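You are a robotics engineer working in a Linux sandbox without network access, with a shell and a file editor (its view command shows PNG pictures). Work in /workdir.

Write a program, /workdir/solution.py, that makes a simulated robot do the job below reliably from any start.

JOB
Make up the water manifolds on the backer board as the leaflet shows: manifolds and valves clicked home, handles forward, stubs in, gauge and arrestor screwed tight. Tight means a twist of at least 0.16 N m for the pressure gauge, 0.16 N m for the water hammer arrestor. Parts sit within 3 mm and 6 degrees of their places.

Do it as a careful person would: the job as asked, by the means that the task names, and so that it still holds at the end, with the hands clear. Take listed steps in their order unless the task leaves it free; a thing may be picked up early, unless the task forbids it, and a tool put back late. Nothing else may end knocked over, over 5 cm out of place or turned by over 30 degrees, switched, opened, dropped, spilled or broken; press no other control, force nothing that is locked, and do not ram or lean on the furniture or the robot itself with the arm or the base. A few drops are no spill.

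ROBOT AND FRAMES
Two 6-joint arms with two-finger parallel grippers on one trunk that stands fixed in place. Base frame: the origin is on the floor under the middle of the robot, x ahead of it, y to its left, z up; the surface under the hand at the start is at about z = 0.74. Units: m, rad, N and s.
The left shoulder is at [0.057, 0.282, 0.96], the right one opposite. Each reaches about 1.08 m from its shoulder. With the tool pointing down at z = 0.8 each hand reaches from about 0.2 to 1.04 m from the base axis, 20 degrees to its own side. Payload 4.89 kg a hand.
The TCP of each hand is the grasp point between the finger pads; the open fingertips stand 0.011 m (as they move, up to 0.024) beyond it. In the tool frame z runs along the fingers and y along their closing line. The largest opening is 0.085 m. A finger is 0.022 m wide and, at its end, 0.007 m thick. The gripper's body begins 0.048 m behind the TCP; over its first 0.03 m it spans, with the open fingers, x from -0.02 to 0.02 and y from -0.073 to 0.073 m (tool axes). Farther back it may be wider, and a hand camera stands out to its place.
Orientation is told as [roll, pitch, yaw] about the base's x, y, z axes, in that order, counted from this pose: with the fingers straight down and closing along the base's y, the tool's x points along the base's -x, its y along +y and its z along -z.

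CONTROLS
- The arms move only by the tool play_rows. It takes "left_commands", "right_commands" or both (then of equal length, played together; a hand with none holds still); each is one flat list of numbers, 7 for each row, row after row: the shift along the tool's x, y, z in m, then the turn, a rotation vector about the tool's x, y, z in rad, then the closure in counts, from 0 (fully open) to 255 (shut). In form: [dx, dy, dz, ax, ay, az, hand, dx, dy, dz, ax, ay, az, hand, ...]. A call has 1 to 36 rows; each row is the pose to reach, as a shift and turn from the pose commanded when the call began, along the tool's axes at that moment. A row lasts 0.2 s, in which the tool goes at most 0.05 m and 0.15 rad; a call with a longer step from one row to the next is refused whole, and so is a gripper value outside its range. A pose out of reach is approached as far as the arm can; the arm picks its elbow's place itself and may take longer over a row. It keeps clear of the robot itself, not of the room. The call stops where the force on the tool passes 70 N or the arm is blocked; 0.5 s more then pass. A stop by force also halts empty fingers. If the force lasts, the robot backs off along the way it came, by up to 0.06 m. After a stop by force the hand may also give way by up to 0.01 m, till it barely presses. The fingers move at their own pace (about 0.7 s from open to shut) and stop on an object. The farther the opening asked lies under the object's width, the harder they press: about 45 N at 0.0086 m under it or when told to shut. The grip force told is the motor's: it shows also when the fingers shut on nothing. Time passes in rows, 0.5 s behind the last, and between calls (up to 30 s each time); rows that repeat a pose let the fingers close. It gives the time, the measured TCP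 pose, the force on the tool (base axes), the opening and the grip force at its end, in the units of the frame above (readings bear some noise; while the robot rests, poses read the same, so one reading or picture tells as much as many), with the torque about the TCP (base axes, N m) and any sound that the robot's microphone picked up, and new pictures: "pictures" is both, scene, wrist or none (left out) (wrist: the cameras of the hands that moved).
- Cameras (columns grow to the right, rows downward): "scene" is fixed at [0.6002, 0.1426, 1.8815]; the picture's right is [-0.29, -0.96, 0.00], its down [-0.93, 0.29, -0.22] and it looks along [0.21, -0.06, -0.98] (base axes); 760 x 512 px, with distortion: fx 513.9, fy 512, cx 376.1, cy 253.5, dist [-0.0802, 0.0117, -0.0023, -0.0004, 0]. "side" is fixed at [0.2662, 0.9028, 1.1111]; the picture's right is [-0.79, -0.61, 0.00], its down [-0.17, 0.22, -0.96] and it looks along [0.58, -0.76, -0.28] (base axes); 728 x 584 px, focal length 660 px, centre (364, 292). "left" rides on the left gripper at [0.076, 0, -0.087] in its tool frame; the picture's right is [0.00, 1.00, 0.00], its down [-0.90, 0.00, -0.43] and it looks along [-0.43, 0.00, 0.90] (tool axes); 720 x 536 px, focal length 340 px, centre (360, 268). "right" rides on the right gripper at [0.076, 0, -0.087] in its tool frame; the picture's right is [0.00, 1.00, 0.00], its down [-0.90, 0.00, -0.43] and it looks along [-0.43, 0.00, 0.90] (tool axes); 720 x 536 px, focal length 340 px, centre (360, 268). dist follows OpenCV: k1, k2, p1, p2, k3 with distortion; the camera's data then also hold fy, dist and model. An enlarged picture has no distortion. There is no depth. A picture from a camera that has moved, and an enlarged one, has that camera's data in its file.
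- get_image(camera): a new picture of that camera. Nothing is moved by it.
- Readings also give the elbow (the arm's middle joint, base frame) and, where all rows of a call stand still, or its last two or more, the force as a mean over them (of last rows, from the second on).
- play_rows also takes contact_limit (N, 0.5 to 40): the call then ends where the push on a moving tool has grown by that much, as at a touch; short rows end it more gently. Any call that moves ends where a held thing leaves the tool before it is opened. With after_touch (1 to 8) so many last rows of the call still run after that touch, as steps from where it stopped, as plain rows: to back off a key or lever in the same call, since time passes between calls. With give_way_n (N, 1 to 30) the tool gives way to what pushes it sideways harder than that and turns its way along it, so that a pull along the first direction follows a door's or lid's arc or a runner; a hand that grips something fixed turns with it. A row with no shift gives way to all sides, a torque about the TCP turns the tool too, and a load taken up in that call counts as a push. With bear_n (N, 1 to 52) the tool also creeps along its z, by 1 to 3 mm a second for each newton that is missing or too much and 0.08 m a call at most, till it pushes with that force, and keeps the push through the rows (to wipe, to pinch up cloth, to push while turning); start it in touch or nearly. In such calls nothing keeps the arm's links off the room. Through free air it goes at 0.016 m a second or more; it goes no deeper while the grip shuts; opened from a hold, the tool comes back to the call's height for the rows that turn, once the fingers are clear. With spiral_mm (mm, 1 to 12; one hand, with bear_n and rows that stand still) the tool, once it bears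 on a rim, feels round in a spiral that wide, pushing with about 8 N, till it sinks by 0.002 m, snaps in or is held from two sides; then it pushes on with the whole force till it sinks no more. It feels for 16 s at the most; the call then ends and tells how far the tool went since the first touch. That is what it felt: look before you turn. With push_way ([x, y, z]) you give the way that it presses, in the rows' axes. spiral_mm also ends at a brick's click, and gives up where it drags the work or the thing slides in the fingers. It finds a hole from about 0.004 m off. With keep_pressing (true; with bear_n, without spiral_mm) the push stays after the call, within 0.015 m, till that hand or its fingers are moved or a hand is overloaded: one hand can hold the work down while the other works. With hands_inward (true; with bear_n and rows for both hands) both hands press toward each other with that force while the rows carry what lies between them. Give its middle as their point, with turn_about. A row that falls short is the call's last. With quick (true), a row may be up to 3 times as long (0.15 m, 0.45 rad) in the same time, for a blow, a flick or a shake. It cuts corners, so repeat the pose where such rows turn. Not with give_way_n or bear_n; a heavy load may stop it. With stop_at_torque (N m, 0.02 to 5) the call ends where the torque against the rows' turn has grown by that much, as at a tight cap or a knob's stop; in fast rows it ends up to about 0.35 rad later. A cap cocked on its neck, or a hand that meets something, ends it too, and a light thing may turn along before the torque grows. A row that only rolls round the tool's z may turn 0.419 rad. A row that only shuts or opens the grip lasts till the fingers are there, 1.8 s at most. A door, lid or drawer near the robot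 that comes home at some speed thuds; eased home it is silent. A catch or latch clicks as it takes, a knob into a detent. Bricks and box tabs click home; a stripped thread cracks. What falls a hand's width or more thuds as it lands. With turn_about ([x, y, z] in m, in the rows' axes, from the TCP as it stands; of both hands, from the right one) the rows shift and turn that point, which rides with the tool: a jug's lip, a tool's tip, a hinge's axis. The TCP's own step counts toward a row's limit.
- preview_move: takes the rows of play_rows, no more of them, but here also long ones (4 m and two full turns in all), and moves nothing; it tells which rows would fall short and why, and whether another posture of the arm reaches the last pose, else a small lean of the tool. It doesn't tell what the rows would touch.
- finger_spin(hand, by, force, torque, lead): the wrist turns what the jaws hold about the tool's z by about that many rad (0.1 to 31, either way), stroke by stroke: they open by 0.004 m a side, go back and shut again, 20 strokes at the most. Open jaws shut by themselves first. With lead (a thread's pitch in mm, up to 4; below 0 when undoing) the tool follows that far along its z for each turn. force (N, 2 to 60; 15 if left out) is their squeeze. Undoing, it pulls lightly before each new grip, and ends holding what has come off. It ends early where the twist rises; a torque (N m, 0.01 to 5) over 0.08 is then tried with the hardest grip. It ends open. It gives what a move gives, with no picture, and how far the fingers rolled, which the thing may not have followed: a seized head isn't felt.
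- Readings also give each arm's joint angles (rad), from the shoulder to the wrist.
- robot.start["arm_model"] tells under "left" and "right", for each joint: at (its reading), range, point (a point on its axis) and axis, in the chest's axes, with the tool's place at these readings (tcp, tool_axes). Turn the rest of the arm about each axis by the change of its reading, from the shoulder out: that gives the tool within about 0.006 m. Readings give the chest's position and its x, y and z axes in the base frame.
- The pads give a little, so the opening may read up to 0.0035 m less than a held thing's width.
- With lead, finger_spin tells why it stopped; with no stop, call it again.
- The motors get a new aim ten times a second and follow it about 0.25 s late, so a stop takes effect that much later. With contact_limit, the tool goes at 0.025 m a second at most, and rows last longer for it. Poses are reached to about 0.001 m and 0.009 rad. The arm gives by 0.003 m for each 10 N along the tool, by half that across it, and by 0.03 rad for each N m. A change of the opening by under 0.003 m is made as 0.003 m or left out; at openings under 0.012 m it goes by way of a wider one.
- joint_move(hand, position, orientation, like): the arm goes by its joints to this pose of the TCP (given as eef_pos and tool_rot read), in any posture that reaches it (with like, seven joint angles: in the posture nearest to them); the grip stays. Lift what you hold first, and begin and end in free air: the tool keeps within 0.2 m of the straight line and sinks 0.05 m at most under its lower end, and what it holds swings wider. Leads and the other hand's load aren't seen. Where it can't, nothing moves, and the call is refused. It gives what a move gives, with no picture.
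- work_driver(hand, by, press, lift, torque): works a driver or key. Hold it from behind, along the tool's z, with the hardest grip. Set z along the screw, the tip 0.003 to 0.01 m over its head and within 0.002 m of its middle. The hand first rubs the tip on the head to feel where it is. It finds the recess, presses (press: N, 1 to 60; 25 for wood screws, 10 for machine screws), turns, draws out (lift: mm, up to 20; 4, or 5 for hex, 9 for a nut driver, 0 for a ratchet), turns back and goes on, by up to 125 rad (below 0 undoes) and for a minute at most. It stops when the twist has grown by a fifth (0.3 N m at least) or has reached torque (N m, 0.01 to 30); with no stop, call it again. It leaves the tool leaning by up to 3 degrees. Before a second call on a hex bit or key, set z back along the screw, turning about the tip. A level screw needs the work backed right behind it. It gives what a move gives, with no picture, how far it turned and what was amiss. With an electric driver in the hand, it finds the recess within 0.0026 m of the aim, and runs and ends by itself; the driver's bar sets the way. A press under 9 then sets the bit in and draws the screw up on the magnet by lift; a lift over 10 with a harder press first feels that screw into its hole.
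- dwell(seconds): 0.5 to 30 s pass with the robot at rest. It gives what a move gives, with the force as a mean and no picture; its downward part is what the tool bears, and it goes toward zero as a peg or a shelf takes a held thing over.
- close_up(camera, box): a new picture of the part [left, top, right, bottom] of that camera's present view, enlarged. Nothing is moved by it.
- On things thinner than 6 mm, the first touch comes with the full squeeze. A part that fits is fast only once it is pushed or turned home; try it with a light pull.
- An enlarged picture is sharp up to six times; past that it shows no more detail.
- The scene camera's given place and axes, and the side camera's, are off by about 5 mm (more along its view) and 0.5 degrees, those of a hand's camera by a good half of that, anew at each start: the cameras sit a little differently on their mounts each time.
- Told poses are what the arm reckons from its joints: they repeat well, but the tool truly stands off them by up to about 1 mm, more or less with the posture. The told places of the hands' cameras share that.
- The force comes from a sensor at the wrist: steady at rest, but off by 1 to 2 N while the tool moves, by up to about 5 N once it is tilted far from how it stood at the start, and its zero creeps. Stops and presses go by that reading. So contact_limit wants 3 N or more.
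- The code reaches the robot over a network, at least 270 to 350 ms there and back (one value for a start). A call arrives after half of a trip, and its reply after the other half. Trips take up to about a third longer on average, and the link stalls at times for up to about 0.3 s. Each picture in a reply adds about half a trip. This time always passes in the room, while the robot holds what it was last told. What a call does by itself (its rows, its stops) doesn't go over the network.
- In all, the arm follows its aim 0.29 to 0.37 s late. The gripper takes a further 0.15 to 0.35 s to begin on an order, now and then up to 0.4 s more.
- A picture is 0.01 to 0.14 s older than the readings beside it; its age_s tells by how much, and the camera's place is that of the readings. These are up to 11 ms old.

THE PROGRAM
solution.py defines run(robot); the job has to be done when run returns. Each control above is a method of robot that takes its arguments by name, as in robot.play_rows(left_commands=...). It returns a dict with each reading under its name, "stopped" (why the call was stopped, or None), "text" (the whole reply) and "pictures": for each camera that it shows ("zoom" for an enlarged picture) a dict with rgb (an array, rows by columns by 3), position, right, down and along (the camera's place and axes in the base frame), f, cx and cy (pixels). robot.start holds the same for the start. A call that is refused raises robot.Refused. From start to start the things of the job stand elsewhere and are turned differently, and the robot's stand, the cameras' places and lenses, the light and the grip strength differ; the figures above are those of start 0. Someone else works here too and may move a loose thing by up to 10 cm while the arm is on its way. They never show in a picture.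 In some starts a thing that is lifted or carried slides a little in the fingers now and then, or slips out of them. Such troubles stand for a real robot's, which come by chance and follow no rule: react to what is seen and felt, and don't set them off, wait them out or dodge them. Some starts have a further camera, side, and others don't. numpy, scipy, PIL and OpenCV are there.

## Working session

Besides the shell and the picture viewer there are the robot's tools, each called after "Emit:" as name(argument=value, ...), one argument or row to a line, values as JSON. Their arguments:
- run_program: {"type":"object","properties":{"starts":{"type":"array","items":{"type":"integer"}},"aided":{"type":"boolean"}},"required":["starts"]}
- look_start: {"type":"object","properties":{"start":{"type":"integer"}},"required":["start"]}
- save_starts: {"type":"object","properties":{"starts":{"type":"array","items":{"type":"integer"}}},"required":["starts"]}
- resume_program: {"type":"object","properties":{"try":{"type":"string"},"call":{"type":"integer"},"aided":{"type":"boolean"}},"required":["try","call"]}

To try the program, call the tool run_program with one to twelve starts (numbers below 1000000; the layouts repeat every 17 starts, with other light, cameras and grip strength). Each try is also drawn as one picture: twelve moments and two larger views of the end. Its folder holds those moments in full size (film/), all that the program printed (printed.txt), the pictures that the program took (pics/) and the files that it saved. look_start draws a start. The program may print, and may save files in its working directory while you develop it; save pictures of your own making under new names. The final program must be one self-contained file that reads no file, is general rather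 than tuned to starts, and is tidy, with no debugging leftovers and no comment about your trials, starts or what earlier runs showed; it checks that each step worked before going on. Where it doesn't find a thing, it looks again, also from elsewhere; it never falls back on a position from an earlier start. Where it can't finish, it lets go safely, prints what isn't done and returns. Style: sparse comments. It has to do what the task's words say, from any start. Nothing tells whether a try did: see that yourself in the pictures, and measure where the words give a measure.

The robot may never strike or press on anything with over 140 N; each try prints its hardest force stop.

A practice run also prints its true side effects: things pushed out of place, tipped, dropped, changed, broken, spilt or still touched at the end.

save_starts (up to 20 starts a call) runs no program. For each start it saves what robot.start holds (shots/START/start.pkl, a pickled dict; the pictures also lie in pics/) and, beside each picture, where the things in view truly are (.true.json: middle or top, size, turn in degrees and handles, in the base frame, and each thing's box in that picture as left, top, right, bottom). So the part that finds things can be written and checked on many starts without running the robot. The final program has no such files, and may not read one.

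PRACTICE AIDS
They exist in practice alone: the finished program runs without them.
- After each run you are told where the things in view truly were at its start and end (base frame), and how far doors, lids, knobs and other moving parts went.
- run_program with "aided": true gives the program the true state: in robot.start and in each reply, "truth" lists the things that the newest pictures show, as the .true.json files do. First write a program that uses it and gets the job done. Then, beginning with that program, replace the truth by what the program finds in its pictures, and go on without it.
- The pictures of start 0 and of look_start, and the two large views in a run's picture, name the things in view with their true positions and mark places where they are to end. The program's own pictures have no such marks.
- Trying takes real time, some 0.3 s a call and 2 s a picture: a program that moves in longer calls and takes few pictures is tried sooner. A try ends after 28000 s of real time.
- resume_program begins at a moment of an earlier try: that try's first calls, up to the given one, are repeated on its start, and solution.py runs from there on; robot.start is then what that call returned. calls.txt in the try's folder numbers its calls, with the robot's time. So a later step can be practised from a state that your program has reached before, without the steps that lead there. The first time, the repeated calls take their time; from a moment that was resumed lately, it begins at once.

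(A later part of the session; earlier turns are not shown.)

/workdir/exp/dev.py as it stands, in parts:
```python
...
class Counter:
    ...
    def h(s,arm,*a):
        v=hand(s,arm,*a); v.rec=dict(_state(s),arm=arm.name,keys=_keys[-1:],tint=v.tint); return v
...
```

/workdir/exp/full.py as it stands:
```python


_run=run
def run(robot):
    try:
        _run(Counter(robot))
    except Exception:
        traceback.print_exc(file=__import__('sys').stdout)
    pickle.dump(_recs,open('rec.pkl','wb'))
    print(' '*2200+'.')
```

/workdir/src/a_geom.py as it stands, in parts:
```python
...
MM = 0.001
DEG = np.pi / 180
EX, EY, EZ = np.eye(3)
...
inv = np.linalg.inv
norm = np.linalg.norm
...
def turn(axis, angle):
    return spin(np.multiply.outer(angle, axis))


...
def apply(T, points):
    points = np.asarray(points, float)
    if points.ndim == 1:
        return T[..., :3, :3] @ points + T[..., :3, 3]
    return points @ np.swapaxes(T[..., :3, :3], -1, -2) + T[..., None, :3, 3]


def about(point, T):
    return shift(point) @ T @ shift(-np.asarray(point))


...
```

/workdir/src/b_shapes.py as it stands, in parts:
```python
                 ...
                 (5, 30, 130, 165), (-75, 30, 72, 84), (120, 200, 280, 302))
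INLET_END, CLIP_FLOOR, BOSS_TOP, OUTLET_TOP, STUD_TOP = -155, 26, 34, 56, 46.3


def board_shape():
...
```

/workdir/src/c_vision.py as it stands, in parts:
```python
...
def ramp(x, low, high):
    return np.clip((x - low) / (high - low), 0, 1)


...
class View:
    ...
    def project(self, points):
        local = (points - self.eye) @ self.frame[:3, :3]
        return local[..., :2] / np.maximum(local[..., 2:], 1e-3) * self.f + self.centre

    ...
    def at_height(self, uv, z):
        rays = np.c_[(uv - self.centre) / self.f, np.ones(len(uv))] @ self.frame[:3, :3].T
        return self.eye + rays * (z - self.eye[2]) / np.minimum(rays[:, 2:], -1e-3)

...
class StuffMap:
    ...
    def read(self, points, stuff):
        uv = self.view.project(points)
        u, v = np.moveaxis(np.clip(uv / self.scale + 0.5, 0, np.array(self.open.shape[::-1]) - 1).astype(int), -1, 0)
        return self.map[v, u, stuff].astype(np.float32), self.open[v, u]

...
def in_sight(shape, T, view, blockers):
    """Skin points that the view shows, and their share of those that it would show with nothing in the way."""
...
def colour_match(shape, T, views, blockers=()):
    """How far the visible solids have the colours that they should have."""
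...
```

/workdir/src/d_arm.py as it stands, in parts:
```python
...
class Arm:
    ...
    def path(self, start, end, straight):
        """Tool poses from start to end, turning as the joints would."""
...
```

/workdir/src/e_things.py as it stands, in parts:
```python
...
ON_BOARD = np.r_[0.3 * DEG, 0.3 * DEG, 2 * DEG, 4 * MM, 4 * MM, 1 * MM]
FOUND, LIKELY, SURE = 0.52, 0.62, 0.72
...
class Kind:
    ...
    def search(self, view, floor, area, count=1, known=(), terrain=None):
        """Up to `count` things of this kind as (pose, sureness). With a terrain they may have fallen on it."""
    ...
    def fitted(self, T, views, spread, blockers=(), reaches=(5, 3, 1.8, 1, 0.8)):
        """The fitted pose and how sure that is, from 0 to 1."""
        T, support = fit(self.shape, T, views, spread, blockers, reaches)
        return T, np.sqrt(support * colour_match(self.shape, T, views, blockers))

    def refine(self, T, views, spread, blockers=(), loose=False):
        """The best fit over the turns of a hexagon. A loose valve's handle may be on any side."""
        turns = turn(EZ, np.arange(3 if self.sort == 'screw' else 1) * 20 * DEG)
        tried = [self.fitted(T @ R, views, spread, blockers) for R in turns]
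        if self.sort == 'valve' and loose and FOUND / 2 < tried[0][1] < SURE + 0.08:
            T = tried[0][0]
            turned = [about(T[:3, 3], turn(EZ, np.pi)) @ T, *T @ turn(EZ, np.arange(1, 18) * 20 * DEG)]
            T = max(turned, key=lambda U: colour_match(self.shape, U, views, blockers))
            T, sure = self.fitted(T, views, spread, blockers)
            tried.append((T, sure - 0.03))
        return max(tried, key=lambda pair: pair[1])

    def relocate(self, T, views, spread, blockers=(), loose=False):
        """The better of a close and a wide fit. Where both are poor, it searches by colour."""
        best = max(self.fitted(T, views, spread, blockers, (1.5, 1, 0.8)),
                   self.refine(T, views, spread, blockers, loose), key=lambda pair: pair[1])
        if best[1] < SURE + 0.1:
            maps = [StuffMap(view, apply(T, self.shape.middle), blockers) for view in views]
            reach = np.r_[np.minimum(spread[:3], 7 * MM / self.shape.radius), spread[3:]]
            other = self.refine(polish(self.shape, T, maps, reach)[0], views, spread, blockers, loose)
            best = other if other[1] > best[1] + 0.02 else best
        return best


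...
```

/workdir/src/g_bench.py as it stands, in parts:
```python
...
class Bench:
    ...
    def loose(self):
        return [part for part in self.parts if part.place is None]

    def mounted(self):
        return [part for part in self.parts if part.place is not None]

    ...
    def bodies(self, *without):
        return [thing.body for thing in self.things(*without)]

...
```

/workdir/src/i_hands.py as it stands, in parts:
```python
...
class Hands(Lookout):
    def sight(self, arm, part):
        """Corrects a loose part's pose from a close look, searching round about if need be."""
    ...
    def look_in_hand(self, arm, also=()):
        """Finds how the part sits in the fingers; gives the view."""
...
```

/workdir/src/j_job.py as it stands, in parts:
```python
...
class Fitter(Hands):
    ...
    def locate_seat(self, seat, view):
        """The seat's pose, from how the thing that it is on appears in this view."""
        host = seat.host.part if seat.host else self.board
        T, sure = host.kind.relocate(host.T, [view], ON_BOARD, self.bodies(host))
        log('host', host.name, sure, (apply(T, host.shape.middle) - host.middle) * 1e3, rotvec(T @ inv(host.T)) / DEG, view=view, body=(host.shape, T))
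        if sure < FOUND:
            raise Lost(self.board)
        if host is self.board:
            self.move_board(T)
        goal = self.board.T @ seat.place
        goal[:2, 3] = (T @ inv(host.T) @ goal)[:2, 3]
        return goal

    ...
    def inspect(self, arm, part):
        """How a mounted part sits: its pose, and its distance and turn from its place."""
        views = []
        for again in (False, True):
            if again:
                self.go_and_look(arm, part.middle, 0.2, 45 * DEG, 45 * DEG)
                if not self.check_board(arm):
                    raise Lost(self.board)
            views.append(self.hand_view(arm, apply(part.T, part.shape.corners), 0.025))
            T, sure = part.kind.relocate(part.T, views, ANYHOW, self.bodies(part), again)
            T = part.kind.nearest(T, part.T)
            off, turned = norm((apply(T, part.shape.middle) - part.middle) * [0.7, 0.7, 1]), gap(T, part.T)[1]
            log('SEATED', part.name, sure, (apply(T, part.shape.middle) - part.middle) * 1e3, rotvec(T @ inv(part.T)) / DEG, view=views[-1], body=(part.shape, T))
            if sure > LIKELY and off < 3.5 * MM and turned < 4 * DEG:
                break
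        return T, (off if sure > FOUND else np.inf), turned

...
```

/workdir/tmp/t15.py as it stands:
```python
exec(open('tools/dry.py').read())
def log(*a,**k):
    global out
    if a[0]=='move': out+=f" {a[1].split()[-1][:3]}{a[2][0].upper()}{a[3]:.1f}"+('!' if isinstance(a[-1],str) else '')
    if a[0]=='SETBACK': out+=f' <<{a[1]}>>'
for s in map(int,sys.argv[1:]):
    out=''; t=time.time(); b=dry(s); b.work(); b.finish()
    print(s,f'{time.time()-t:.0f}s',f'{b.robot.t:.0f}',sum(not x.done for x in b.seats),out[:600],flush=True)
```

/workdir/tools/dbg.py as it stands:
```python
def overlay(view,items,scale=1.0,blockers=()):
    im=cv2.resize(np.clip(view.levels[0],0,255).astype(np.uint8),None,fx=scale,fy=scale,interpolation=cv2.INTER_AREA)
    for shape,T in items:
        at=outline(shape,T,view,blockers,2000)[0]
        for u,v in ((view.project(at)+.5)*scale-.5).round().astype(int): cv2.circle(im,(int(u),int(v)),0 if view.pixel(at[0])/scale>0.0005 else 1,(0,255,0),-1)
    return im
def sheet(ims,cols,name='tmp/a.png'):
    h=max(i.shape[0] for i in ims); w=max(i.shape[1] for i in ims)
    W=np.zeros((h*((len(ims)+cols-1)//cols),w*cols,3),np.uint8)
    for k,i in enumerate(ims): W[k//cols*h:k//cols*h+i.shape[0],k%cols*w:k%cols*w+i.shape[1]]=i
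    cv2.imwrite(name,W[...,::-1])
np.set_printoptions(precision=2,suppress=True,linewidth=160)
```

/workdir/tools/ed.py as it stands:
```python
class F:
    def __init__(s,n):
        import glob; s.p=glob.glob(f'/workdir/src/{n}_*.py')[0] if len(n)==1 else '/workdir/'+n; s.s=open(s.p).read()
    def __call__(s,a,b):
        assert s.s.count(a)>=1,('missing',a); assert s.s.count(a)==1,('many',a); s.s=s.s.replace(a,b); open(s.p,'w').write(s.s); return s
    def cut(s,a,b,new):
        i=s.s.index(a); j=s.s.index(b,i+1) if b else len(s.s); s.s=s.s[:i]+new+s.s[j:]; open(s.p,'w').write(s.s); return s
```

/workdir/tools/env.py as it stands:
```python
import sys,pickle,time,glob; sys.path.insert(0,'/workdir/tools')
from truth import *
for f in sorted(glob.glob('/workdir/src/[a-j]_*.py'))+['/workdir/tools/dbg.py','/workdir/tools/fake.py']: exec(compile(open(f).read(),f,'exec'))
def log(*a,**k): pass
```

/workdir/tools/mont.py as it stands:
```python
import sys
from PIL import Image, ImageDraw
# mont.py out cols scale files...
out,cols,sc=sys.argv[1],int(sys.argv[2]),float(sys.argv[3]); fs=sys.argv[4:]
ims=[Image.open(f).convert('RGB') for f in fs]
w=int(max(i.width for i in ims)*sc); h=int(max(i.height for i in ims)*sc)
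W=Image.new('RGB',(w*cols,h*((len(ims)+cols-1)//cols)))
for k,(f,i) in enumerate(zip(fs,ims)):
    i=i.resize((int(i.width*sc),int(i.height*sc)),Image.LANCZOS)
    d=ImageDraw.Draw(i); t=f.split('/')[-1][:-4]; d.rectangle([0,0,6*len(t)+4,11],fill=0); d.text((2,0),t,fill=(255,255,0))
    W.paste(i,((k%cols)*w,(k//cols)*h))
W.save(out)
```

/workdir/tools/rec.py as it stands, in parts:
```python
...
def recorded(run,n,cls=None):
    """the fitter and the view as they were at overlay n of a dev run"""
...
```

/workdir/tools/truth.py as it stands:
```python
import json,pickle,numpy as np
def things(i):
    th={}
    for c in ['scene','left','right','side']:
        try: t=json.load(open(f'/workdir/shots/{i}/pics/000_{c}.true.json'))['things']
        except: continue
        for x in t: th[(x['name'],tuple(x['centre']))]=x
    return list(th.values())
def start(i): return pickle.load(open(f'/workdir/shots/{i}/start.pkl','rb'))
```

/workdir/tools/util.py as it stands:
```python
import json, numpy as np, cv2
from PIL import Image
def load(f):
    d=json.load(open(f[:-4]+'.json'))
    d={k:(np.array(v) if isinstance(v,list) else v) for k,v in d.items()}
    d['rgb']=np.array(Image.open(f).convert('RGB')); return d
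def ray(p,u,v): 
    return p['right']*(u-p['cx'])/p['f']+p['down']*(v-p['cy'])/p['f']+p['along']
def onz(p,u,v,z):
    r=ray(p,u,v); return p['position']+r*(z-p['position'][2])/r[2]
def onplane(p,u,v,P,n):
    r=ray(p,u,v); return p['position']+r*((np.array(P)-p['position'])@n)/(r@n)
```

View /workdir/runs/025_start55/film.png

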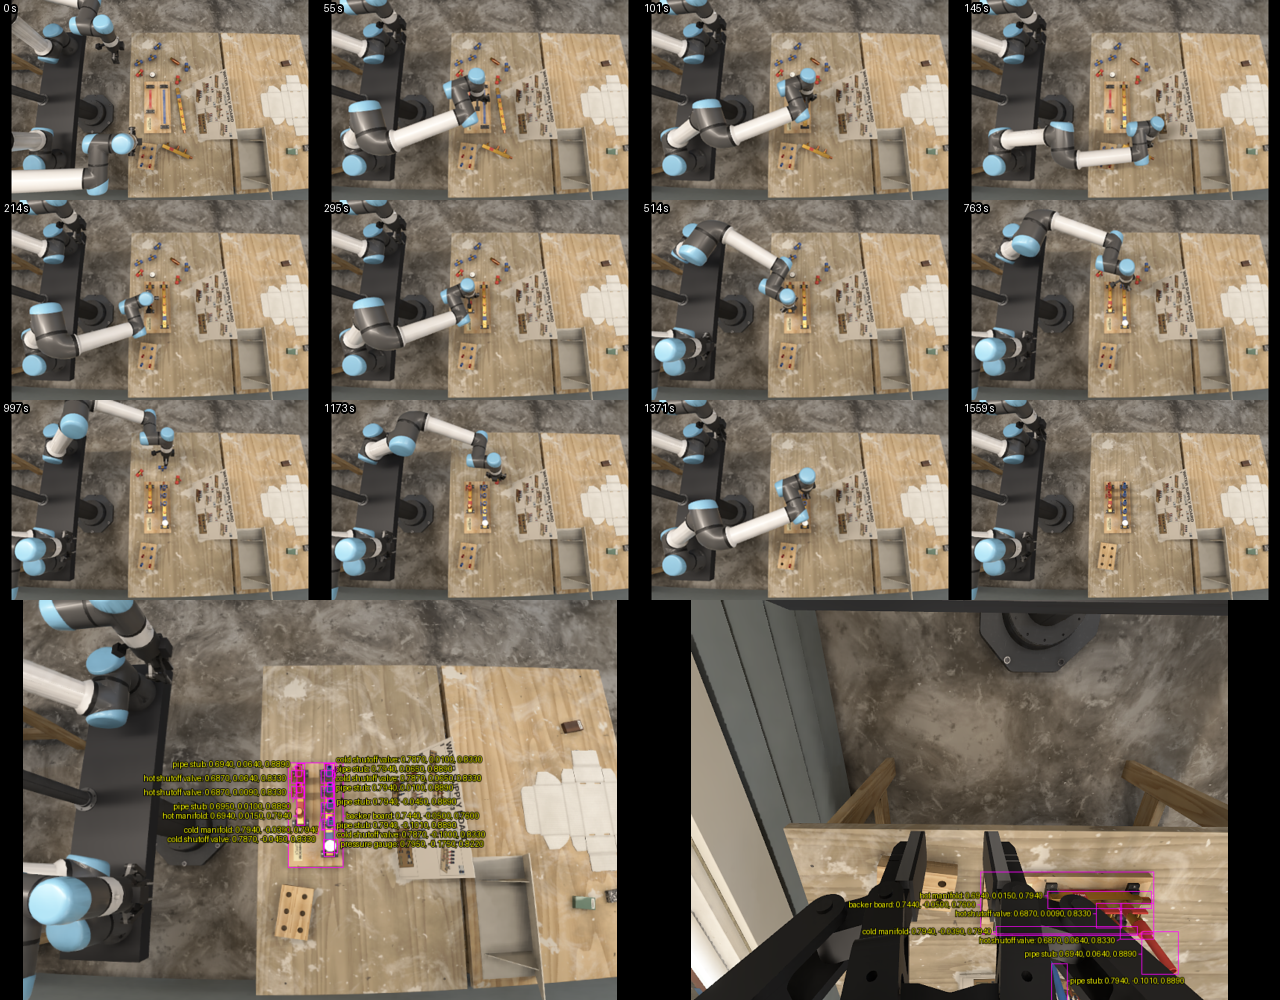

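```bash
cd /workdir && awk '($1+0>=185 && $1+0<=206)' runs/025_start55/printed.txt | cut -c1-200; R=runs/025_start55; S=runs/025_start62; python tools/mont.py tmp/m.jpg 3 0.75 $R/v018.jpg $R/v019.jpg $R/v020.jpg $R/v067.jpg $R/v069.jpg $S/v103.jpg $S/v106.jpg $S/v107.jpg $S/v108.jpg
```

```text
192 host assembly 0.9008 [-1.14  0.03  0.17] [ 0.03  0.02 -0.01] [14]
192 in hand hot manifold 0.8456 [-1.51 -0.72  0.25] [-1.22 -1.09  0.41] [15]
192 host backer board 0.8293 [-0.24 -0.36  0.02] [-0.01 -0.01 -0.08] [16]
196 in hand hot manifold 0.8364 [0.   0.01 0.15] [ 0.03  0.1  -0.02] [17]
196 host backer board 0.859 [-0.02 -0.17 -0.17] [ 0.01 -0.01 -0.01] [18]
198 over [ 0.02 -0.01 20.87] 
205 entered [-0.18  0.39  2.47] [-2.73  0.81 12.06] 
```

View /workdir/tmp/m.jpg

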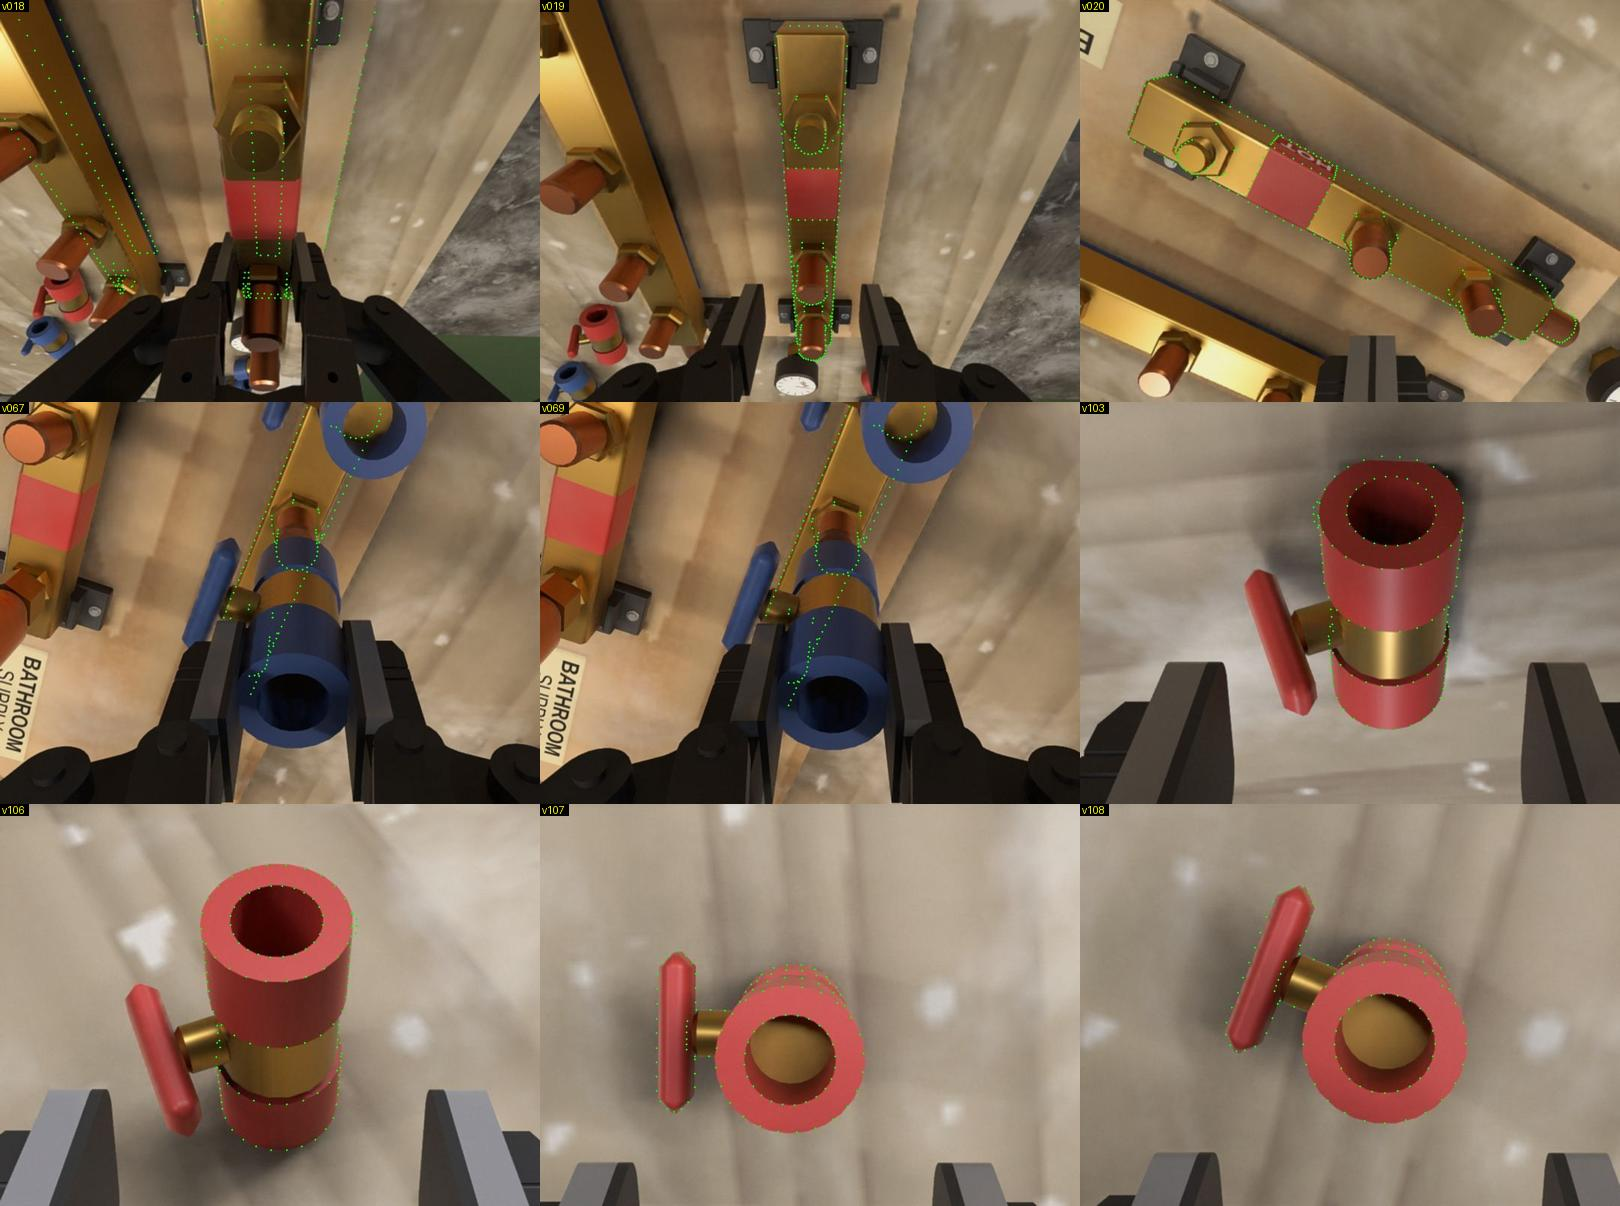

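```bash
cd /workdir && export OMP_NUM_THREADS=1; cat > tmp/x3.py <<'E'
exec(open('/workdir/tools/env.py').read()); exec(open('/workdir/tools/rec.py').read())
np.set_printoptions(precision=2,suppress=True,linewidth=200)
import re
# host fits: wide against tight prior
for run in sys.argv[1:]:
    L=open(run+'/printed.txt').read().split('\n'); last=None
    for l in L:
        m=re.match(r'\d+ in hand .*\[(\d+)\]',l)
        if m: last=int(m[1])
        m=re.match(r'\d+ host (\w+ (?:manifold|valve)) ([\d.]+) \[([^\]]*)\].*\[(\d+)\]',l)
        if not m: continue
        b,arm,v=recorded(run,int(m[4])); b.hand_view=lambda *a:v; b.look_in_hand(arm)
        seat=next(s for s in b.seats if not s.done); host=seat.host.part; goal=b.board.T@seat.place
        out=f'{run[-2:]} {m[4]} {m[1]:13s}'
        for T,s in (host.kind.relocate(host.T,[v],ON_BOARD,b.bodies(host)),host.kind.fitted(host.T,[v],ON_BOARD/3,b.bodies(host),(2,1.2,.8)),host.kind.fitted(host.T,[v],ON_BOARD/8,b.bodies(host),(2,1.2,.8))):
            d=(inv(goal)@T@inv(host.T)@goal)[:2,3]*1e3; out+=f' | {s:.2f} {d[0]:5.2f} {d[1]:5.2f}'
        print(out,flush=True)
E
(python tmp/x3.py runs/025_start{55,46,48,58} > tmp/o1.txt 2>&1 & python tmp/x3.py runs/025_start{59,60,61,62} > tmp/o2.txt 2>&1; wait); cat tmp/o1.txt tmp/o2.txt > tmp/a.txt; wc -l tmp/a.txt; python - <<'E'
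import numpy as np
for w in('manifold','valve'):
    R=[l for l in open('/workdir/tmp/a.txt') if w in l]
    A=np.array([[list(map(float,p.split())) for p in l.split('|')[1:]] for l in R])
    print(w,len(A),'\nmean',A.mean(0).round(2).tolist(),'\nstd',A.std(0).round(2).tolist(),'\nmin sure',A[:,:,0].min(0))
    for l,a in zip(R,A):
        if abs(a[:,1:]).max()>1.2: print(l.rstrip())
E
```

```text
224 tmp/a.txt
manifold 128 
mean [[0.87, -0.04, -0.03], [0.87, -0.06, -0.06], [0.86, -0.03, -0.01]] 
std [[0.05, 0.5, 0.35], [0.06, 0.26, 0.26], [0.06, 0.16, 0.17]] 
min sure [0.72 0.67 0.65]
55 67 cold manifold | 0.78  3.32  1.90 | 0.85 -0.37 -0.21 | 0.72 -0.06 -0.10
55 69 cold manifold | 0.77  2.68  1.76 | 0.69 -0.35 -0.22 | 0.65 -0.05 -0.13
valve 96 
mean [[0.84, 0.05, 0.08], [0.84, 0.05, 0.1], [0.83, 0.05, 0.08]] 
std [[0.06, 0.23, 0.27], [0.06, 0.23, 0.27], [0.06, 0.2, 0.22]] 
min sure [0.7  0.7  0.69]
```

```bash
cd /workdir && export OMP_NUM_THREADS=1; cat > tmp/e.py <<'E'
import sys; sys.path.insert(0,'tools')
from ed import F
j=F('j')
j('''        T, sure = host.kind.relocate(host.T, [view], ON_BOARD, self.bodies(host))
        log('host\'''','''        T, sure = host.kind.fitted(host.T, [view], ON_BOARD / 3, self.bodies(host), (2, 1.2, 0.8))
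        if sure < LIKELY:
            T, sure = host.kind.relocate(host.T, [view], ON_BOARD, self.bodies(host))
        log('host\'''')
j('''            if sure > LIKELY and off < 3.5 * MM and turned < 4 * DEG:
''','''            plain = part.kind.sort != 'valve' or part.kind.handle_hidden(T, views, self.bodies(part)) < 0.5
            if plain and sure > LIKELY and off < 3.5 * MM and turned < 4 * DEG:
''')
e=F('e')
e.cut('''    def refine(self''','''    def relocate(self''','''    def handle_hidden(self, T, views, blockers):
        """From 0 where a view shows a valve's handle well, to 1 where none shows it."""
        shown = max((self.shape.skin_solid[in_sight(self.shape, T, view, blockers)[0]] == HANDLE).sum() for view in views)
        return ramp(shown, 20, 5)

    def refine(self, T, views, spread, blockers=(), loose=False):
        """The best fit over the turns of a hexagon. A loose valve's handle may be on any side."""
        def doubt(U):
            return 0.15 * self.handle_hidden(U, views, blockers)

        turns = turn(EZ, np.arange(3 if self.sort == 'screw' else 1) * 20 * DEG)
        T, sure = max((self.fitted(T @ R, views, spread, blockers) for R in turns), key=lambda pair: pair[1])
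        if self.sort == 'valve' and loose and FOUND / 2 < sure < SURE + 0.08 + doubt(T):
            turned = np.array([about(T[:3, 3], turn(EZ, np.pi)) @ T, *T @ turn(EZ, np.arange(1, 18) * 20 * DEG)])
            lows = apply(turned, self.shape.corners)[..., 2].min(1)
            U = max(turned[lows > lows[0] - 4 * MM], key=lambda U: colour_match(self.shape, U, views, blockers) - doubt(U))
            U, other = self.fitted(U, views, spread, blockers)
            if other - doubt(U) > sure - doubt(T) + 0.03:
                return U, other
        return T, sure

''')
F('b')('''INLET_END, CLIP_FLOOR, BOSS_TOP, OUTLET_TOP, STUD_TOP = -155, 26, 34, 56, 46.3
''','''INLET_END, CLIP_FLOOR, BOSS_TOP, OUTLET_TOP, STUD_TOP = -155, 26, 34, 56, 46.3
HANDLE = 2  # among a valve's solids
''')
E
python tmp/e.py; cat > tmp/x4.py <<'E'
exec(open('/workdir/tools/env.py').read()); exec(open('/workdir/tools/rec.py').read())
np.set_printoptions(precision=1,suppress=True,linewidth=200)
import re
def log(*a,**k): print('     new',*[x if not isinstance(x,float) else round(x,3) for x in a],flush=True)
for run in sys.argv[1:]:
    for l in open(run+'/printed.txt'):
        m=re.match(r'\d+ (sight|SEATED) (\w+ valve) ([\d.]+) .*\[(\d+)\]',l)
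        if not m: continue
        b,arm,v=recorded(run,int(m[4])); b.hand_view=lambda *a:v
        mid=v.at_height(v.size[None]/2,.77 if m[1]=='sight' else .83)[0]
        part=min((p for p in (b.loose() if m[1]=='sight' else b.mounted()) if p.name==m[2] and p.T is not None),key=lambda p:norm(v.project(p.middle)-v.size/2))
        print(run[-2:],l.rstrip())
        try:
            if m[1]=='sight': b.sight(arm,part); T=part.T
            else: T=part.T
            print('     hidden',round(float(part.kind.handle_hidden(T,[v],b.bodies(part))),2),(part.shape.skin_solid[in_sight(part.shape,T,v,b.bodies(part))[0]]==2).sum())
        except Setback as e: print(e)
E
(python tmp/x4.py runs/025_start{55,46,48,58} > tmp/o1.txt 2>&1 & python tmp/x4.py runs/025_start{59,60,61,62} > tmp/o2.txt 2>&1; wait); cat tmp/o1.txt tmp/o2.txt | python -c "
import sys,re
T=re.split(r'\n(?=\d)',sys.stdin.read()); n=0;H=[]
for t in T:
    a=re.search(r'\d+ sight [a-z ]+ ([\d.]+) \[([^\]]*)\] ([\d.e-]+)',t); b=re.search(r'new sight [a-z ]+ ([\d.]+) \[([^\]]*)\] ([\d.e-]+)',t); h=re.search(r'hidden ([\d.]+) (\d+)',t); n+=1
    H.append(int(h[2]) if h else -1)
    if not h or float(h[1])>0 or a and (abs(float(a[1])-float(b[1]))>.02 or abs(float(a[3])-float(b[3]))>2): print(t)
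print(n,sorted(H))"
```

```text
55 701 sight cold valve 0.8705 [-3.87  1.78 -0.06] 0.4277 [50]
     new sight cold valve 0.87 [-3.9  1.8 -0.1] 0.428
     hidden 0.6 11
55 886 sight cold valve 0.8836 [-3.51  2.99 -0.12] 0.5691 [71]
     new sight cold valve 0.884 [-3.5  3.  -0.1] 0.569
     hidden 0.6 11
55 913 sight cold valve 0.872 [ 0.68 -0.69  0.75] 0.7709 [73]
     new sight cold valve 0.872 [ 0.7 -0.7  0.8] 0.771
     hidden 0.47 13
55 971 sight cold valve 0.865 [0.03 2.99 0.23] 0.4981 [81]
     new sight cold valve 0.865 [0.  3.  0.2] 0.498
     hidden -0.0 20
55 997 sight cold valve 0.8737 [ 0.31 -0.11  0.13] 0.2965 [83]
     new sight cold valve 0.874 [ 0.3 -0.1  0.1] 0.296
     hidden 0.33 15
55 1088 sight hot valve 0.9014 [-1.94  1.9   0.11] 0.5799 [94]
     new sight hot valve 0.901 [-1.9  1.9  0.1] 0.58
     hidden 0.6 11
55 1117 sight hot valve 0.9113 [ 1.1  -0.45  0.47] 3.662 [96]
     new sight hot valve 0.911 [ 1.1 -0.5  0.5] 3.662
     hidden -0.0 20
55 1204 sight hot valve 0.9407 [-0.07  0.27 -0.26] 0.1863 [107]
     new sight hot valve 0.941 [-0.1  0.3 -0.3] 0.186
     hidden 0.67 10
46 651 sight cold valve 0.8898 [-1.02 -0.07  0.19] 0.3352 [40]
     new sight cold valve 0.89 [-1.  -0.1  0.2] 0.335
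     hidden 0.6 11
46 680 sight cold valve 0.8844 [ 0.47 -0.16  0.85] 0.7282 [42]
     new sight cold valve 0.884 [ 0.5 -0.2  0.9] 0.728
     hidden 0.67 10
46 732 sight cold valve 0.9042 [-1.41 -0.41  0.16] 0.5534 [50]
     new sight cold valve 0.904 [-1.4 -0.4  0.2] 0.553
     hidden 0.6 11
46 883 sight cold valve 0.8945 [-1.35 -0.62  0.01] 0.6614 [65]
     new sight cold valve 0.894 [-1.4 -0.6  0. ] 0.661
     hidden 0.6 11
46 912 sight cold valve 0.8994 [ 1.08 -0.14  0.74] 0.2981 [67]
     new sight cold valve 0.899 [ 1.1 -0.1  0.7] 0.298
     hidden 0.67 10
46 1004 sight cold valve 0.9462 [ 0.04  0.16 -0.5 ] 0.4297 [79]
     new sight cold valve 0.946 [ 0.   0.2 -0.5] 0.43
     hidden 0.67 10
46 1128 sight hot valve 0.8608 [-0.32  0.44 -0.09] 0.4987 [92]
     new sight hot valve 0.861 [-0.3  0.4 -0.1] 0.499
     hidden 0.2 17
46 1161 sight hot valve 0.8742 [ 1.32 -1.08  1.13] 0.4146 [94]
     new sight hot valve 0.874 [ 1.3 -1.1  1.1] 0.415
     hidden 0.67 10
46 1227 sight hot valve 0.921 [-1.43  0.55  0.34] 0.2898 [103]
     new sight hot valve 0.921 [-1.4  0.5  0.3] 0.29
     hidden 0.6 11
46 1255 sight hot valve 0.9215 [1.91 1.   0.46] 1.025 [105]
     new sight hot valve 0.921 [1.9 1.  0.5] 1.025
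     hidden 0.6 11
48 660 sight cold valve 0.9336 [ 0.08  0.09 -0.03] 0.7385 [45]
     new sight cold valve 0.934 [ 0.1  0.1 -0. ] 0.738
     hidden 0.6 11
48 688 sight cold valve 0.8887 [1.17 0.19 0.83] 0.5727 [47]
     new sight cold valve 0.889 [1.2 0.2 0.8] 0.573
     hidden 0.53 12
48 749 sight cold valve 0.9115 [-0.3   1.57 -0.07] 0.7524 [55]
     new sight cold valve 0.911 [-0.3  1.6 -0.1] 0.752
     hidden 0.6 11
48 864 sight cold valve 0.8883 [-0.09  2.04 -0.24] 0.6463 [68]
     new sight cold valve 0.888 [-0.1  2.  -0.2] 0.646
     hidden 0.6 11
48 1125 sight hot valve 0.8764 [0.21 1.17 0.14] 0.1061 [97]
     new sight hot valve 0.876 [0.2 1.2 0.1] 0.106
     hidden 0.6 11
48 1156 sight hot valve 0.9065 [ 1.42 -0.19  0.7 ] 0.3485 [99]
     new sight hot valve 0.907 [ 1.4 -0.2  0.7] 0.349
     hidden 0.2 17
58 645 sight cold valve 0.9046 [0.05 2.78 0.11] 0.4036 [47]
     new sight cold valve 0.905 [0.  2.8 0.1] 0.404
     hidden 0.6 11
58 894 sight cold valve 0.9182 [ 0.12  0.22 -0.16] 0.3512 [73]
     new sight cold valve 0.918 [ 0.1  0.2 -0.2] 0.351
     hidden 0.2 17
58 922 sight cold valve 0.9328 [0.14 0.53 0.76] 0.3412 [75]
     new sight cold valve 0.933 [0.1 0.5 0.8] 0.341
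     hidden 0.2 17
58 980 sight cold valve 0.9229 [0.27 0.64 0.1 ] 3.061 [83]
     new sight cold valve 0.923 [0.3 0.6 0.1] 3.061
     hidden 1.0 2
58 1006 sight cold valve 0.8857 [1.23 0.92 0.12] 2.975 [85]
     new sight cold valve 0.886 [1.2 0.9 0.1] 2.975
     hidden 1.0 2
58 1012 sight cold valve 0.9388 [-1.6  -1.05  0.69] 0.7672 [86]
     new sight cold valve 0.939 [-1.6 -1.   0.7] 0.767
     hidden 0.87 7
58 1040 sight cold valve 0.8738 [ 1.33 -0.23  0.39] 0.4224 [88]
     new sight cold valve 0.874 [ 1.3 -0.2  0.4] 0.422
     hidden 0.8 8
58 1267 sight hot valve 0.9044 [0.83 0.37 0.27] 0.8201 [113]
     new sight hot valve 0.904 [0.8 0.4 0.3] 0.82
     hidden 0.2 17
59 686 sight cold valve 0.9213 [-2.83 -2.35  0.01] 0.5336 [49]
     new sight cold valve 0.921 [-2.8 -2.4  0. ] 0.534
     hidden 0.6 11
59 714 sight cold valve 0.9167 [-0.76 -0.99  0.57] 0.6528 [51]
     new sight cold valve 0.917 [-0.8 -1.   0.6] 0.653
     hidden 0.67 10
59 775 sight cold valve 0.8977 [-6.4  -3.3  -0.25] 0.4446 [59]
     new sight cold valve 0.898 [-6.4 -3.3 -0.2] 0.445
     hidden 0.67 10
59 802 sight cold valve 0.8997 [-0.41 -1.55  0.56] 0.6158 [61]
     new sight cold valve 0.9 [-0.4 -1.6  0.6] 0.616
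     hidden 0.67 10
59 863 sight cold valve 0.8764 [-4.12 -3.2   0.16] 0.5325 [69]
     new sight cold valve 0.876 [-4.1 -3.2  0.2] 0.533
     hidden 0.67 10
59 890 sight cold valve 0.8807 [0.29 0.36 0.49] 0.5359 [71]
     new sight cold valve 0.881 [0.3 0.4 0.5] 0.536
     hidden 0.67 10
59 946 sight hot valve 0.916 [-4.52 -2.9   1.52] 13.53 [79]
     new sight hot valve 0.856 [-4.2 -3.1  2.2] 20.04
     hidden 0.0 37
59 996 sight hot valve 0.9034 [-3.67 -2.31  0.18] 0.4147 [87]
     new sight hot valve 0.903 [-3.7 -2.3  0.2] 0.415
     hidden 0.6 11
59 1023 sight hot valve 0.9093 [1.59 0.51 0.52] 2.108 [89]
     new sight hot valve 0.909 [1.6 0.5 0.5] 2.108
     hidden 0.2 17
60 580 sight cold valve 0.9098 [-0.47  2.4   0.27] 0.2021 [38]
     new sight cold valve 0.91 [-0.5  2.4  0.3] 0.202
     hidden 0.6 11
60 610 sight cold valve 0.9195 [ 1.   -0.14  0.51] 1.989 [40]
     new sight cold valve 0.919 [ 1.  -0.1  0.5] 1.989
     hidden 0.53 12
60 674 sight cold valve 0.9123 [ 0.91  1.39 -0.19] 0.6727 [48]
     new sight cold valve 0.912 [ 0.9  1.4 -0.2] 0.673
     hidden 0.6 11
60 704 sight cold valve 0.8824 [ 0.75 -0.24  0.79] 0.4842 [50]
     new sight cold valve 0.882 [ 0.8 -0.2  0.8] 0.484
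     hidden 0.27 16
60 758 sight cold valve 0.9027 [0.89 2.09 0.16] 0.201 [58]
     new sight cold valve 0.903 [0.9 2.1 0.2] 0.201
     hidden 0.6 11
60 786 sight cold valve 0.9182 [ 1.46 -1.29  0.69] 2.38 [60]
     new sight cold valve 0.918 [ 1.5 -1.3  0.7] 2.38
     hidden 0.67 10
60 841 sight cold valve 0.9114 [-0.64  1.83  0.32] 0.2738 [68]
     new sight cold valve 0.911 [-0.6  1.8  0.3] 0.274
     hidden 0.13 18
60 985 sight hot valve 0.9168 [-1.13  1.2   0.82] 0.7001 [83]
     new sight hot valve 0.917 [-1.1  1.2  0.8] 0.7
     hidden 0.4 14
61 662 sight cold valve 0.8937 [ 2.26  2.87 -0.15] 0.39 [42]
     new sight cold valve 0.894 [ 2.3  2.9 -0.1] 0.39
     hidden 0.67 10
61 690 sight cold valve 0.9124 [ 1.31 -0.53  0.12] 0.731 [44]
     new sight cold valve 0.912 [ 1.3 -0.5  0.1] 0.731
     hidden 0.67 10
61 958 sight cold valve 0.9195 [-0.69 -0.97 -0.35] 0.526 [75]
     new sight cold valve 0.92 [-0.7 -1.  -0.4] 0.526
     hidden 0.67 10
61 987 sight cold valve 0.8701 [ 0.32  0.4  -0.38] 0.5889 [77]
     new sight cold valve 0.87 [ 0.3  0.4 -0.4] 0.589
     hidden 0.47 13
61 1055 sight hot valve 0.8301 [-0.53  0.44  2.4 ] 20.04 [85]
     new sight hot valve 0.86 [-0.5  0.4  2.4] 20.044
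     hidden 0.0 37
61 1151 sight hot valve 0.9101 [-0.68 -1.1   0.15] 0.3286 [96]
     new sight hot valve 0.91 [-0.7 -1.1  0.2] 0.329
     hidden 0.6 11
62 723 sight cold valve 0.9095 [0.85 0.11 0.15] 0.4691 [52]
     new sight cold valve 0.91 [0.8 0.1 0.1] 0.469
     hidden 0.67 10
62 750 sight cold valve 0.8769 [0.72 0.16 0.61] 0.2679 [54]
     new sight cold valve 0.877 [0.7 0.2 0.6] 0.268
     hidden 0.53 12
62 812 sight cold valve 0.9084 [ 0.65 -0.46 -0.22] 0.6558 [62]
     new sight cold valve 0.908 [ 0.7 -0.5 -0.2] 0.656
     hidden 0.67 10
62 840 sight cold valve 0.8767 [ 0.95 -0.01  0.52] 0.3943 [64]
     new sight cold valve 0.877 [ 0.9 -0.   0.5] 0.394
     hidden 0.67 10
62 964 sight cold valve 0.8804 [-0.6  -0.12  0.04] 0.3156 [78]
     new sight cold valve 0.88 [-0.6 -0.1  0. ] 0.316
     hidden 0.67 10
62 992 sight cold valve 0.8633 [ 1.25 -0.49  0.29] 0.4567 [80]
     new sight cold valve 0.863 [ 1.2 -0.5  0.3] 0.457
     hidden 0.07 19
62 1049 sight cold valve 0.8818 [ 1.41  0.56 -0.25] 0.5121 [88]
     new sight cold valve 0.882 [ 1.4  0.6 -0.3] 0.512
     hidden 0.67 10
62 1078 sight cold valve 0.8416 [-0.22 -0.08 -0.12] 0.5742 [91]
     new sight cold valve 0.842 [-0.2 -0.1 -0.1] 0.574
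     hidden 0.2 17
62 1193 sight hot valve 0.8354 [  1.39   7.22 -11.28] 119.2 [103]
     new sight hot valve 0.893 [ 0.9  0.6 -1.4] 9.056
     hidden 0.0 36
62 1199 sight hot valve 0.8558 [ 0.68  0.05 -0.26] 0.1379 [104]
     new sight hot valve 0.852 [ 0.7  0.  -0.3] 0.138
     hidden 1.0 1
62 1227 sight hot valve 0.9348 [-0.89 -0.92  0.45] 1.621 [106]
     new sight hot valve 0.935 [-0.9 -0.9  0.5] 1.621
     hidden 1.0 2
62 1232 sight hot valve 0.889 [11.37  6.03 -0.44] 110.5 [107]
     new sight hot valve 0.919 [11.4  6.  -0.4] 110.549
     hidden 0.0 36
62 1285 sight hot valve 0.9318 [1.23 0.1  0.24] 0.249 [115]
     new sight hot valve 0.932 [1.2 0.1 0.2] 0.249
     hidden 0.67 10
62 1312 sight hot valve 0.8835 [0.45 0.3  0.55] 0.4386 [117]
     new sight hot valve 0.883 [0.4 0.3 0.5] 0.439
     hidden 0.67 10
227 [-1, -1, 1, 2, 2, 2, 7, 8, 10, 10, 10, 10, 10, 10, 10, 10, 10, 10, 10, 10, 10, 10, 10, 10, 10, 10, 10, 10, 10, 11, 11, 11, 11, 11, 11, 11, 11, 11, 11, 11, 11, 11, 11, 11, 11, 11, 11, 11, 12, 12, 12, 13, 13, 14, 15, 16, 17, 17, 17, 17, 17, 17, 17, 18, 19, 21, 21, 21, 21, 23, 23, 23, 24, 25, 25, 25, 25, 26, 26, 26, 26, 26, 27, 27, 27, 28, 28, 28, 29, 30, 32, 34, 34, 34, 34, 34, 34, 34, 34, 34, 34, 34, 34, 34, 34, 34, 34, 34, 34, 34, 34, 34, 34, 34, 34, 34, 34, 34, 34, 34, 34, 34, 34, 34, 34, 35, 35, 35, 35, 35, 35, 35, 35, 35, 35, 35, 35, 35, 35, 35, 35, 35, 35, 35, 35, 35, 35, 35, 35, 35, 35, 35, 35, 35, 35, 35, 35, 35, 35, 35, 35, 35, 35, 35, 35, 35, 35, 35, 35, 35, 35, 35, 35, 35, 35, 35, 35, 36, 36, 36, 36, 36, 36, 36, 36, 36, 36, 36, 36, 36, 36, 36, 36, 36, 36, 36, 36, 36, 36, 36, 36, 36, 36, 37, 37, 37, 37, 37, 37, 37, 38, 38, 38, 39, 39, 39, 39, 39, 39, 39, 40, 40, 40, 40, 40, 43, 43]
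```

```bash
cd /workdir && export OMP_NUM_THREADS=1; cat > tmp/e.py <<'E'
import sys; sys.path.insert(0,'tools')
from ed import F
e=F('e')
e('''        shown = max((self.shape.skin_solid[in_sight(self.shape, T, view, blockers)[0]] == HANDLE).sum() for view in views)
        return ramp(shown, 20, 5)
''','''        shown = [self.shape.skin_solid[in_sight(self.shape, T, view, blockers)[0]] for view in views]
        return ramp(max((solids == HANDLE).sum() for solids in shown), 8, 3)
''')
e('''            U = max(turned[lows > lows[0] - 4 * MM], key=lambda U: colour_match(self.shape, U, views, blockers) - doubt(U))
            U, other = self.fitted(U, views, spread, blockers)
''','''            turned = turned[lows > lows[0] - 4 * MM]
            U = max(turned, key=lambda U: colour_match(self.shape, U, views, blockers) - doubt(U))
            U, other = self.fitted(U, views, spread, blockers)
''')
F('i')("        log('lifted', arm.force)\n","")
E
python tmp/e.py; python tools/tidy.py; (python tmp/t12.py 0 1 2 3 4 5 6 7 8 > tmp/o1.txt 2>&1 &  python tmp/t12.py 9 10 11 12 13 14 15 16 > tmp/o2.txt 2>&1; wait); cat tmp/o1.txt tmp/o2.txt | grep -E "BAD|MISS|Err"; python tmp/x4.py runs/025_start62 | grep -A2 -E "1193|1232|SEATED" | grep -vE "^--" | cut -c1-120 | head -40; python tmp/t15.py 3 12 | cut -c1-300; ./mk exp/full.py
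```

```text
once: []
2157 lines
2 24s  MISSING cold manifold; <0.77> <0.71> <0.81> 0.85 0.85 0.81 0.81 0.86 0.82
4 17s  <0.89> <0.81> <0.87> <0.83> 0.72 0.72 0.71 MISSING cold stub; 0.78 0.78
12 33s  MISSING cold manifold; <0.90> <0.83> <0.89> 0.82 0.81 0.79 MISSING cold stub; 0.90 0.84
62 800 SEATED cold valve 0.7939 [-0.1  -0.13  0.31] [-0.14 -0.29  0.05] [61]
     hidden 0.0 35
62 812 sight cold valve 0.9084 [ 0.65 -0.46 -0.22] 0.6558 [62]
62 891 SEATED cold valve 0.8182 [0.18 0.11 4.35] [-0.14 -0.34 -0.04] [71]
     hidden 0.0 36
62 896 SEATED cold valve 0.8887 [-0.28  0.63  4.79] [-0.21 -0.12 -0.04] [73]
     hidden 0.0 26
62 926 SEATED cold valve 0.8618 [-0.2   0.95 -0.11] [ 0.22  0.64 -0.81] [74]
     hidden 0.0 32
62 934 sight cold valve 0.8925 [1.47 0.46 0.29] 0.655 [75]
62 1040 SEATED cold valve 0.803 [ 0.15 -0.45  0.33] [-0.03 -0.13 -0.25] [87]
     hidden 0.0 35
62 1049 sight cold valve 0.8818 [ 1.41  0.56 -0.25] 0.5121 [88]
62 1180 SEATED cold valve 0.8197 [0.08 0.08 0.22] [ 0.22 -0.18 -0.09] [102]
     hidden 0.0 35
62 1193 sight hot valve 0.8354 [  1.39   7.22 -11.28] 119.2 [103]
     new sight hot valve 0.893 [ 0.9  0.6 -1.4] 9.056
     hidden 0.0 36
62 1232 sight hot valve 0.889 [11.37  6.03 -0.44] 110.5 [107]
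     new sight hot valve 0.919 [11.4  6.  -0.4] 110.549
     hidden 0.0 36
62 1279 SEATED hot valve 0.921 [ 0.03 -0.15  0.56] [-0.08 -0.09  0.19] [114]
     hidden 0.0 36
62 1285 sight hot valve 0.9318 [1.23 0.1  0.24] 0.249 [115]
62 1362 SEATED hot valve 0.8563 [0.39 0.26 0.3 ] [-0.03 -0.08  0.12] [124]
     hidden 0.0 34
3 73s 758 0  manR2.5! manR12.0 manR6.7 manR0.2! arrL10.1 arrL4.8 arrL0.0! gauL2.5 gauR0.0! valL5.7 valL0.1! valL5.8 valL0.1! valL5.8 valL0.1! valL6.5 valL0.7! valL5.8 valL0.1! valL8.4 valL0.1! stuR0.7! stuL2.9! stuR0.0! stuR0.0! stuR0.0! stuR0.0!
12 72s 729 0  manL1.7! manR7.8 manR0.2! arrL5.1 arrL0.0! gauL1.5 gauR0.0! valL5.8 valL0.1! valL5.8 valL0.1! valL5.9 valL0.1! valL9.9 valL6.7 valL0.1! valL5.7 valL0.1! valL5.8 valL0.1! stuL0.8! stuR0.7! stuR1.1! stuR0.1! stuR0.2! stuR0.0!
```

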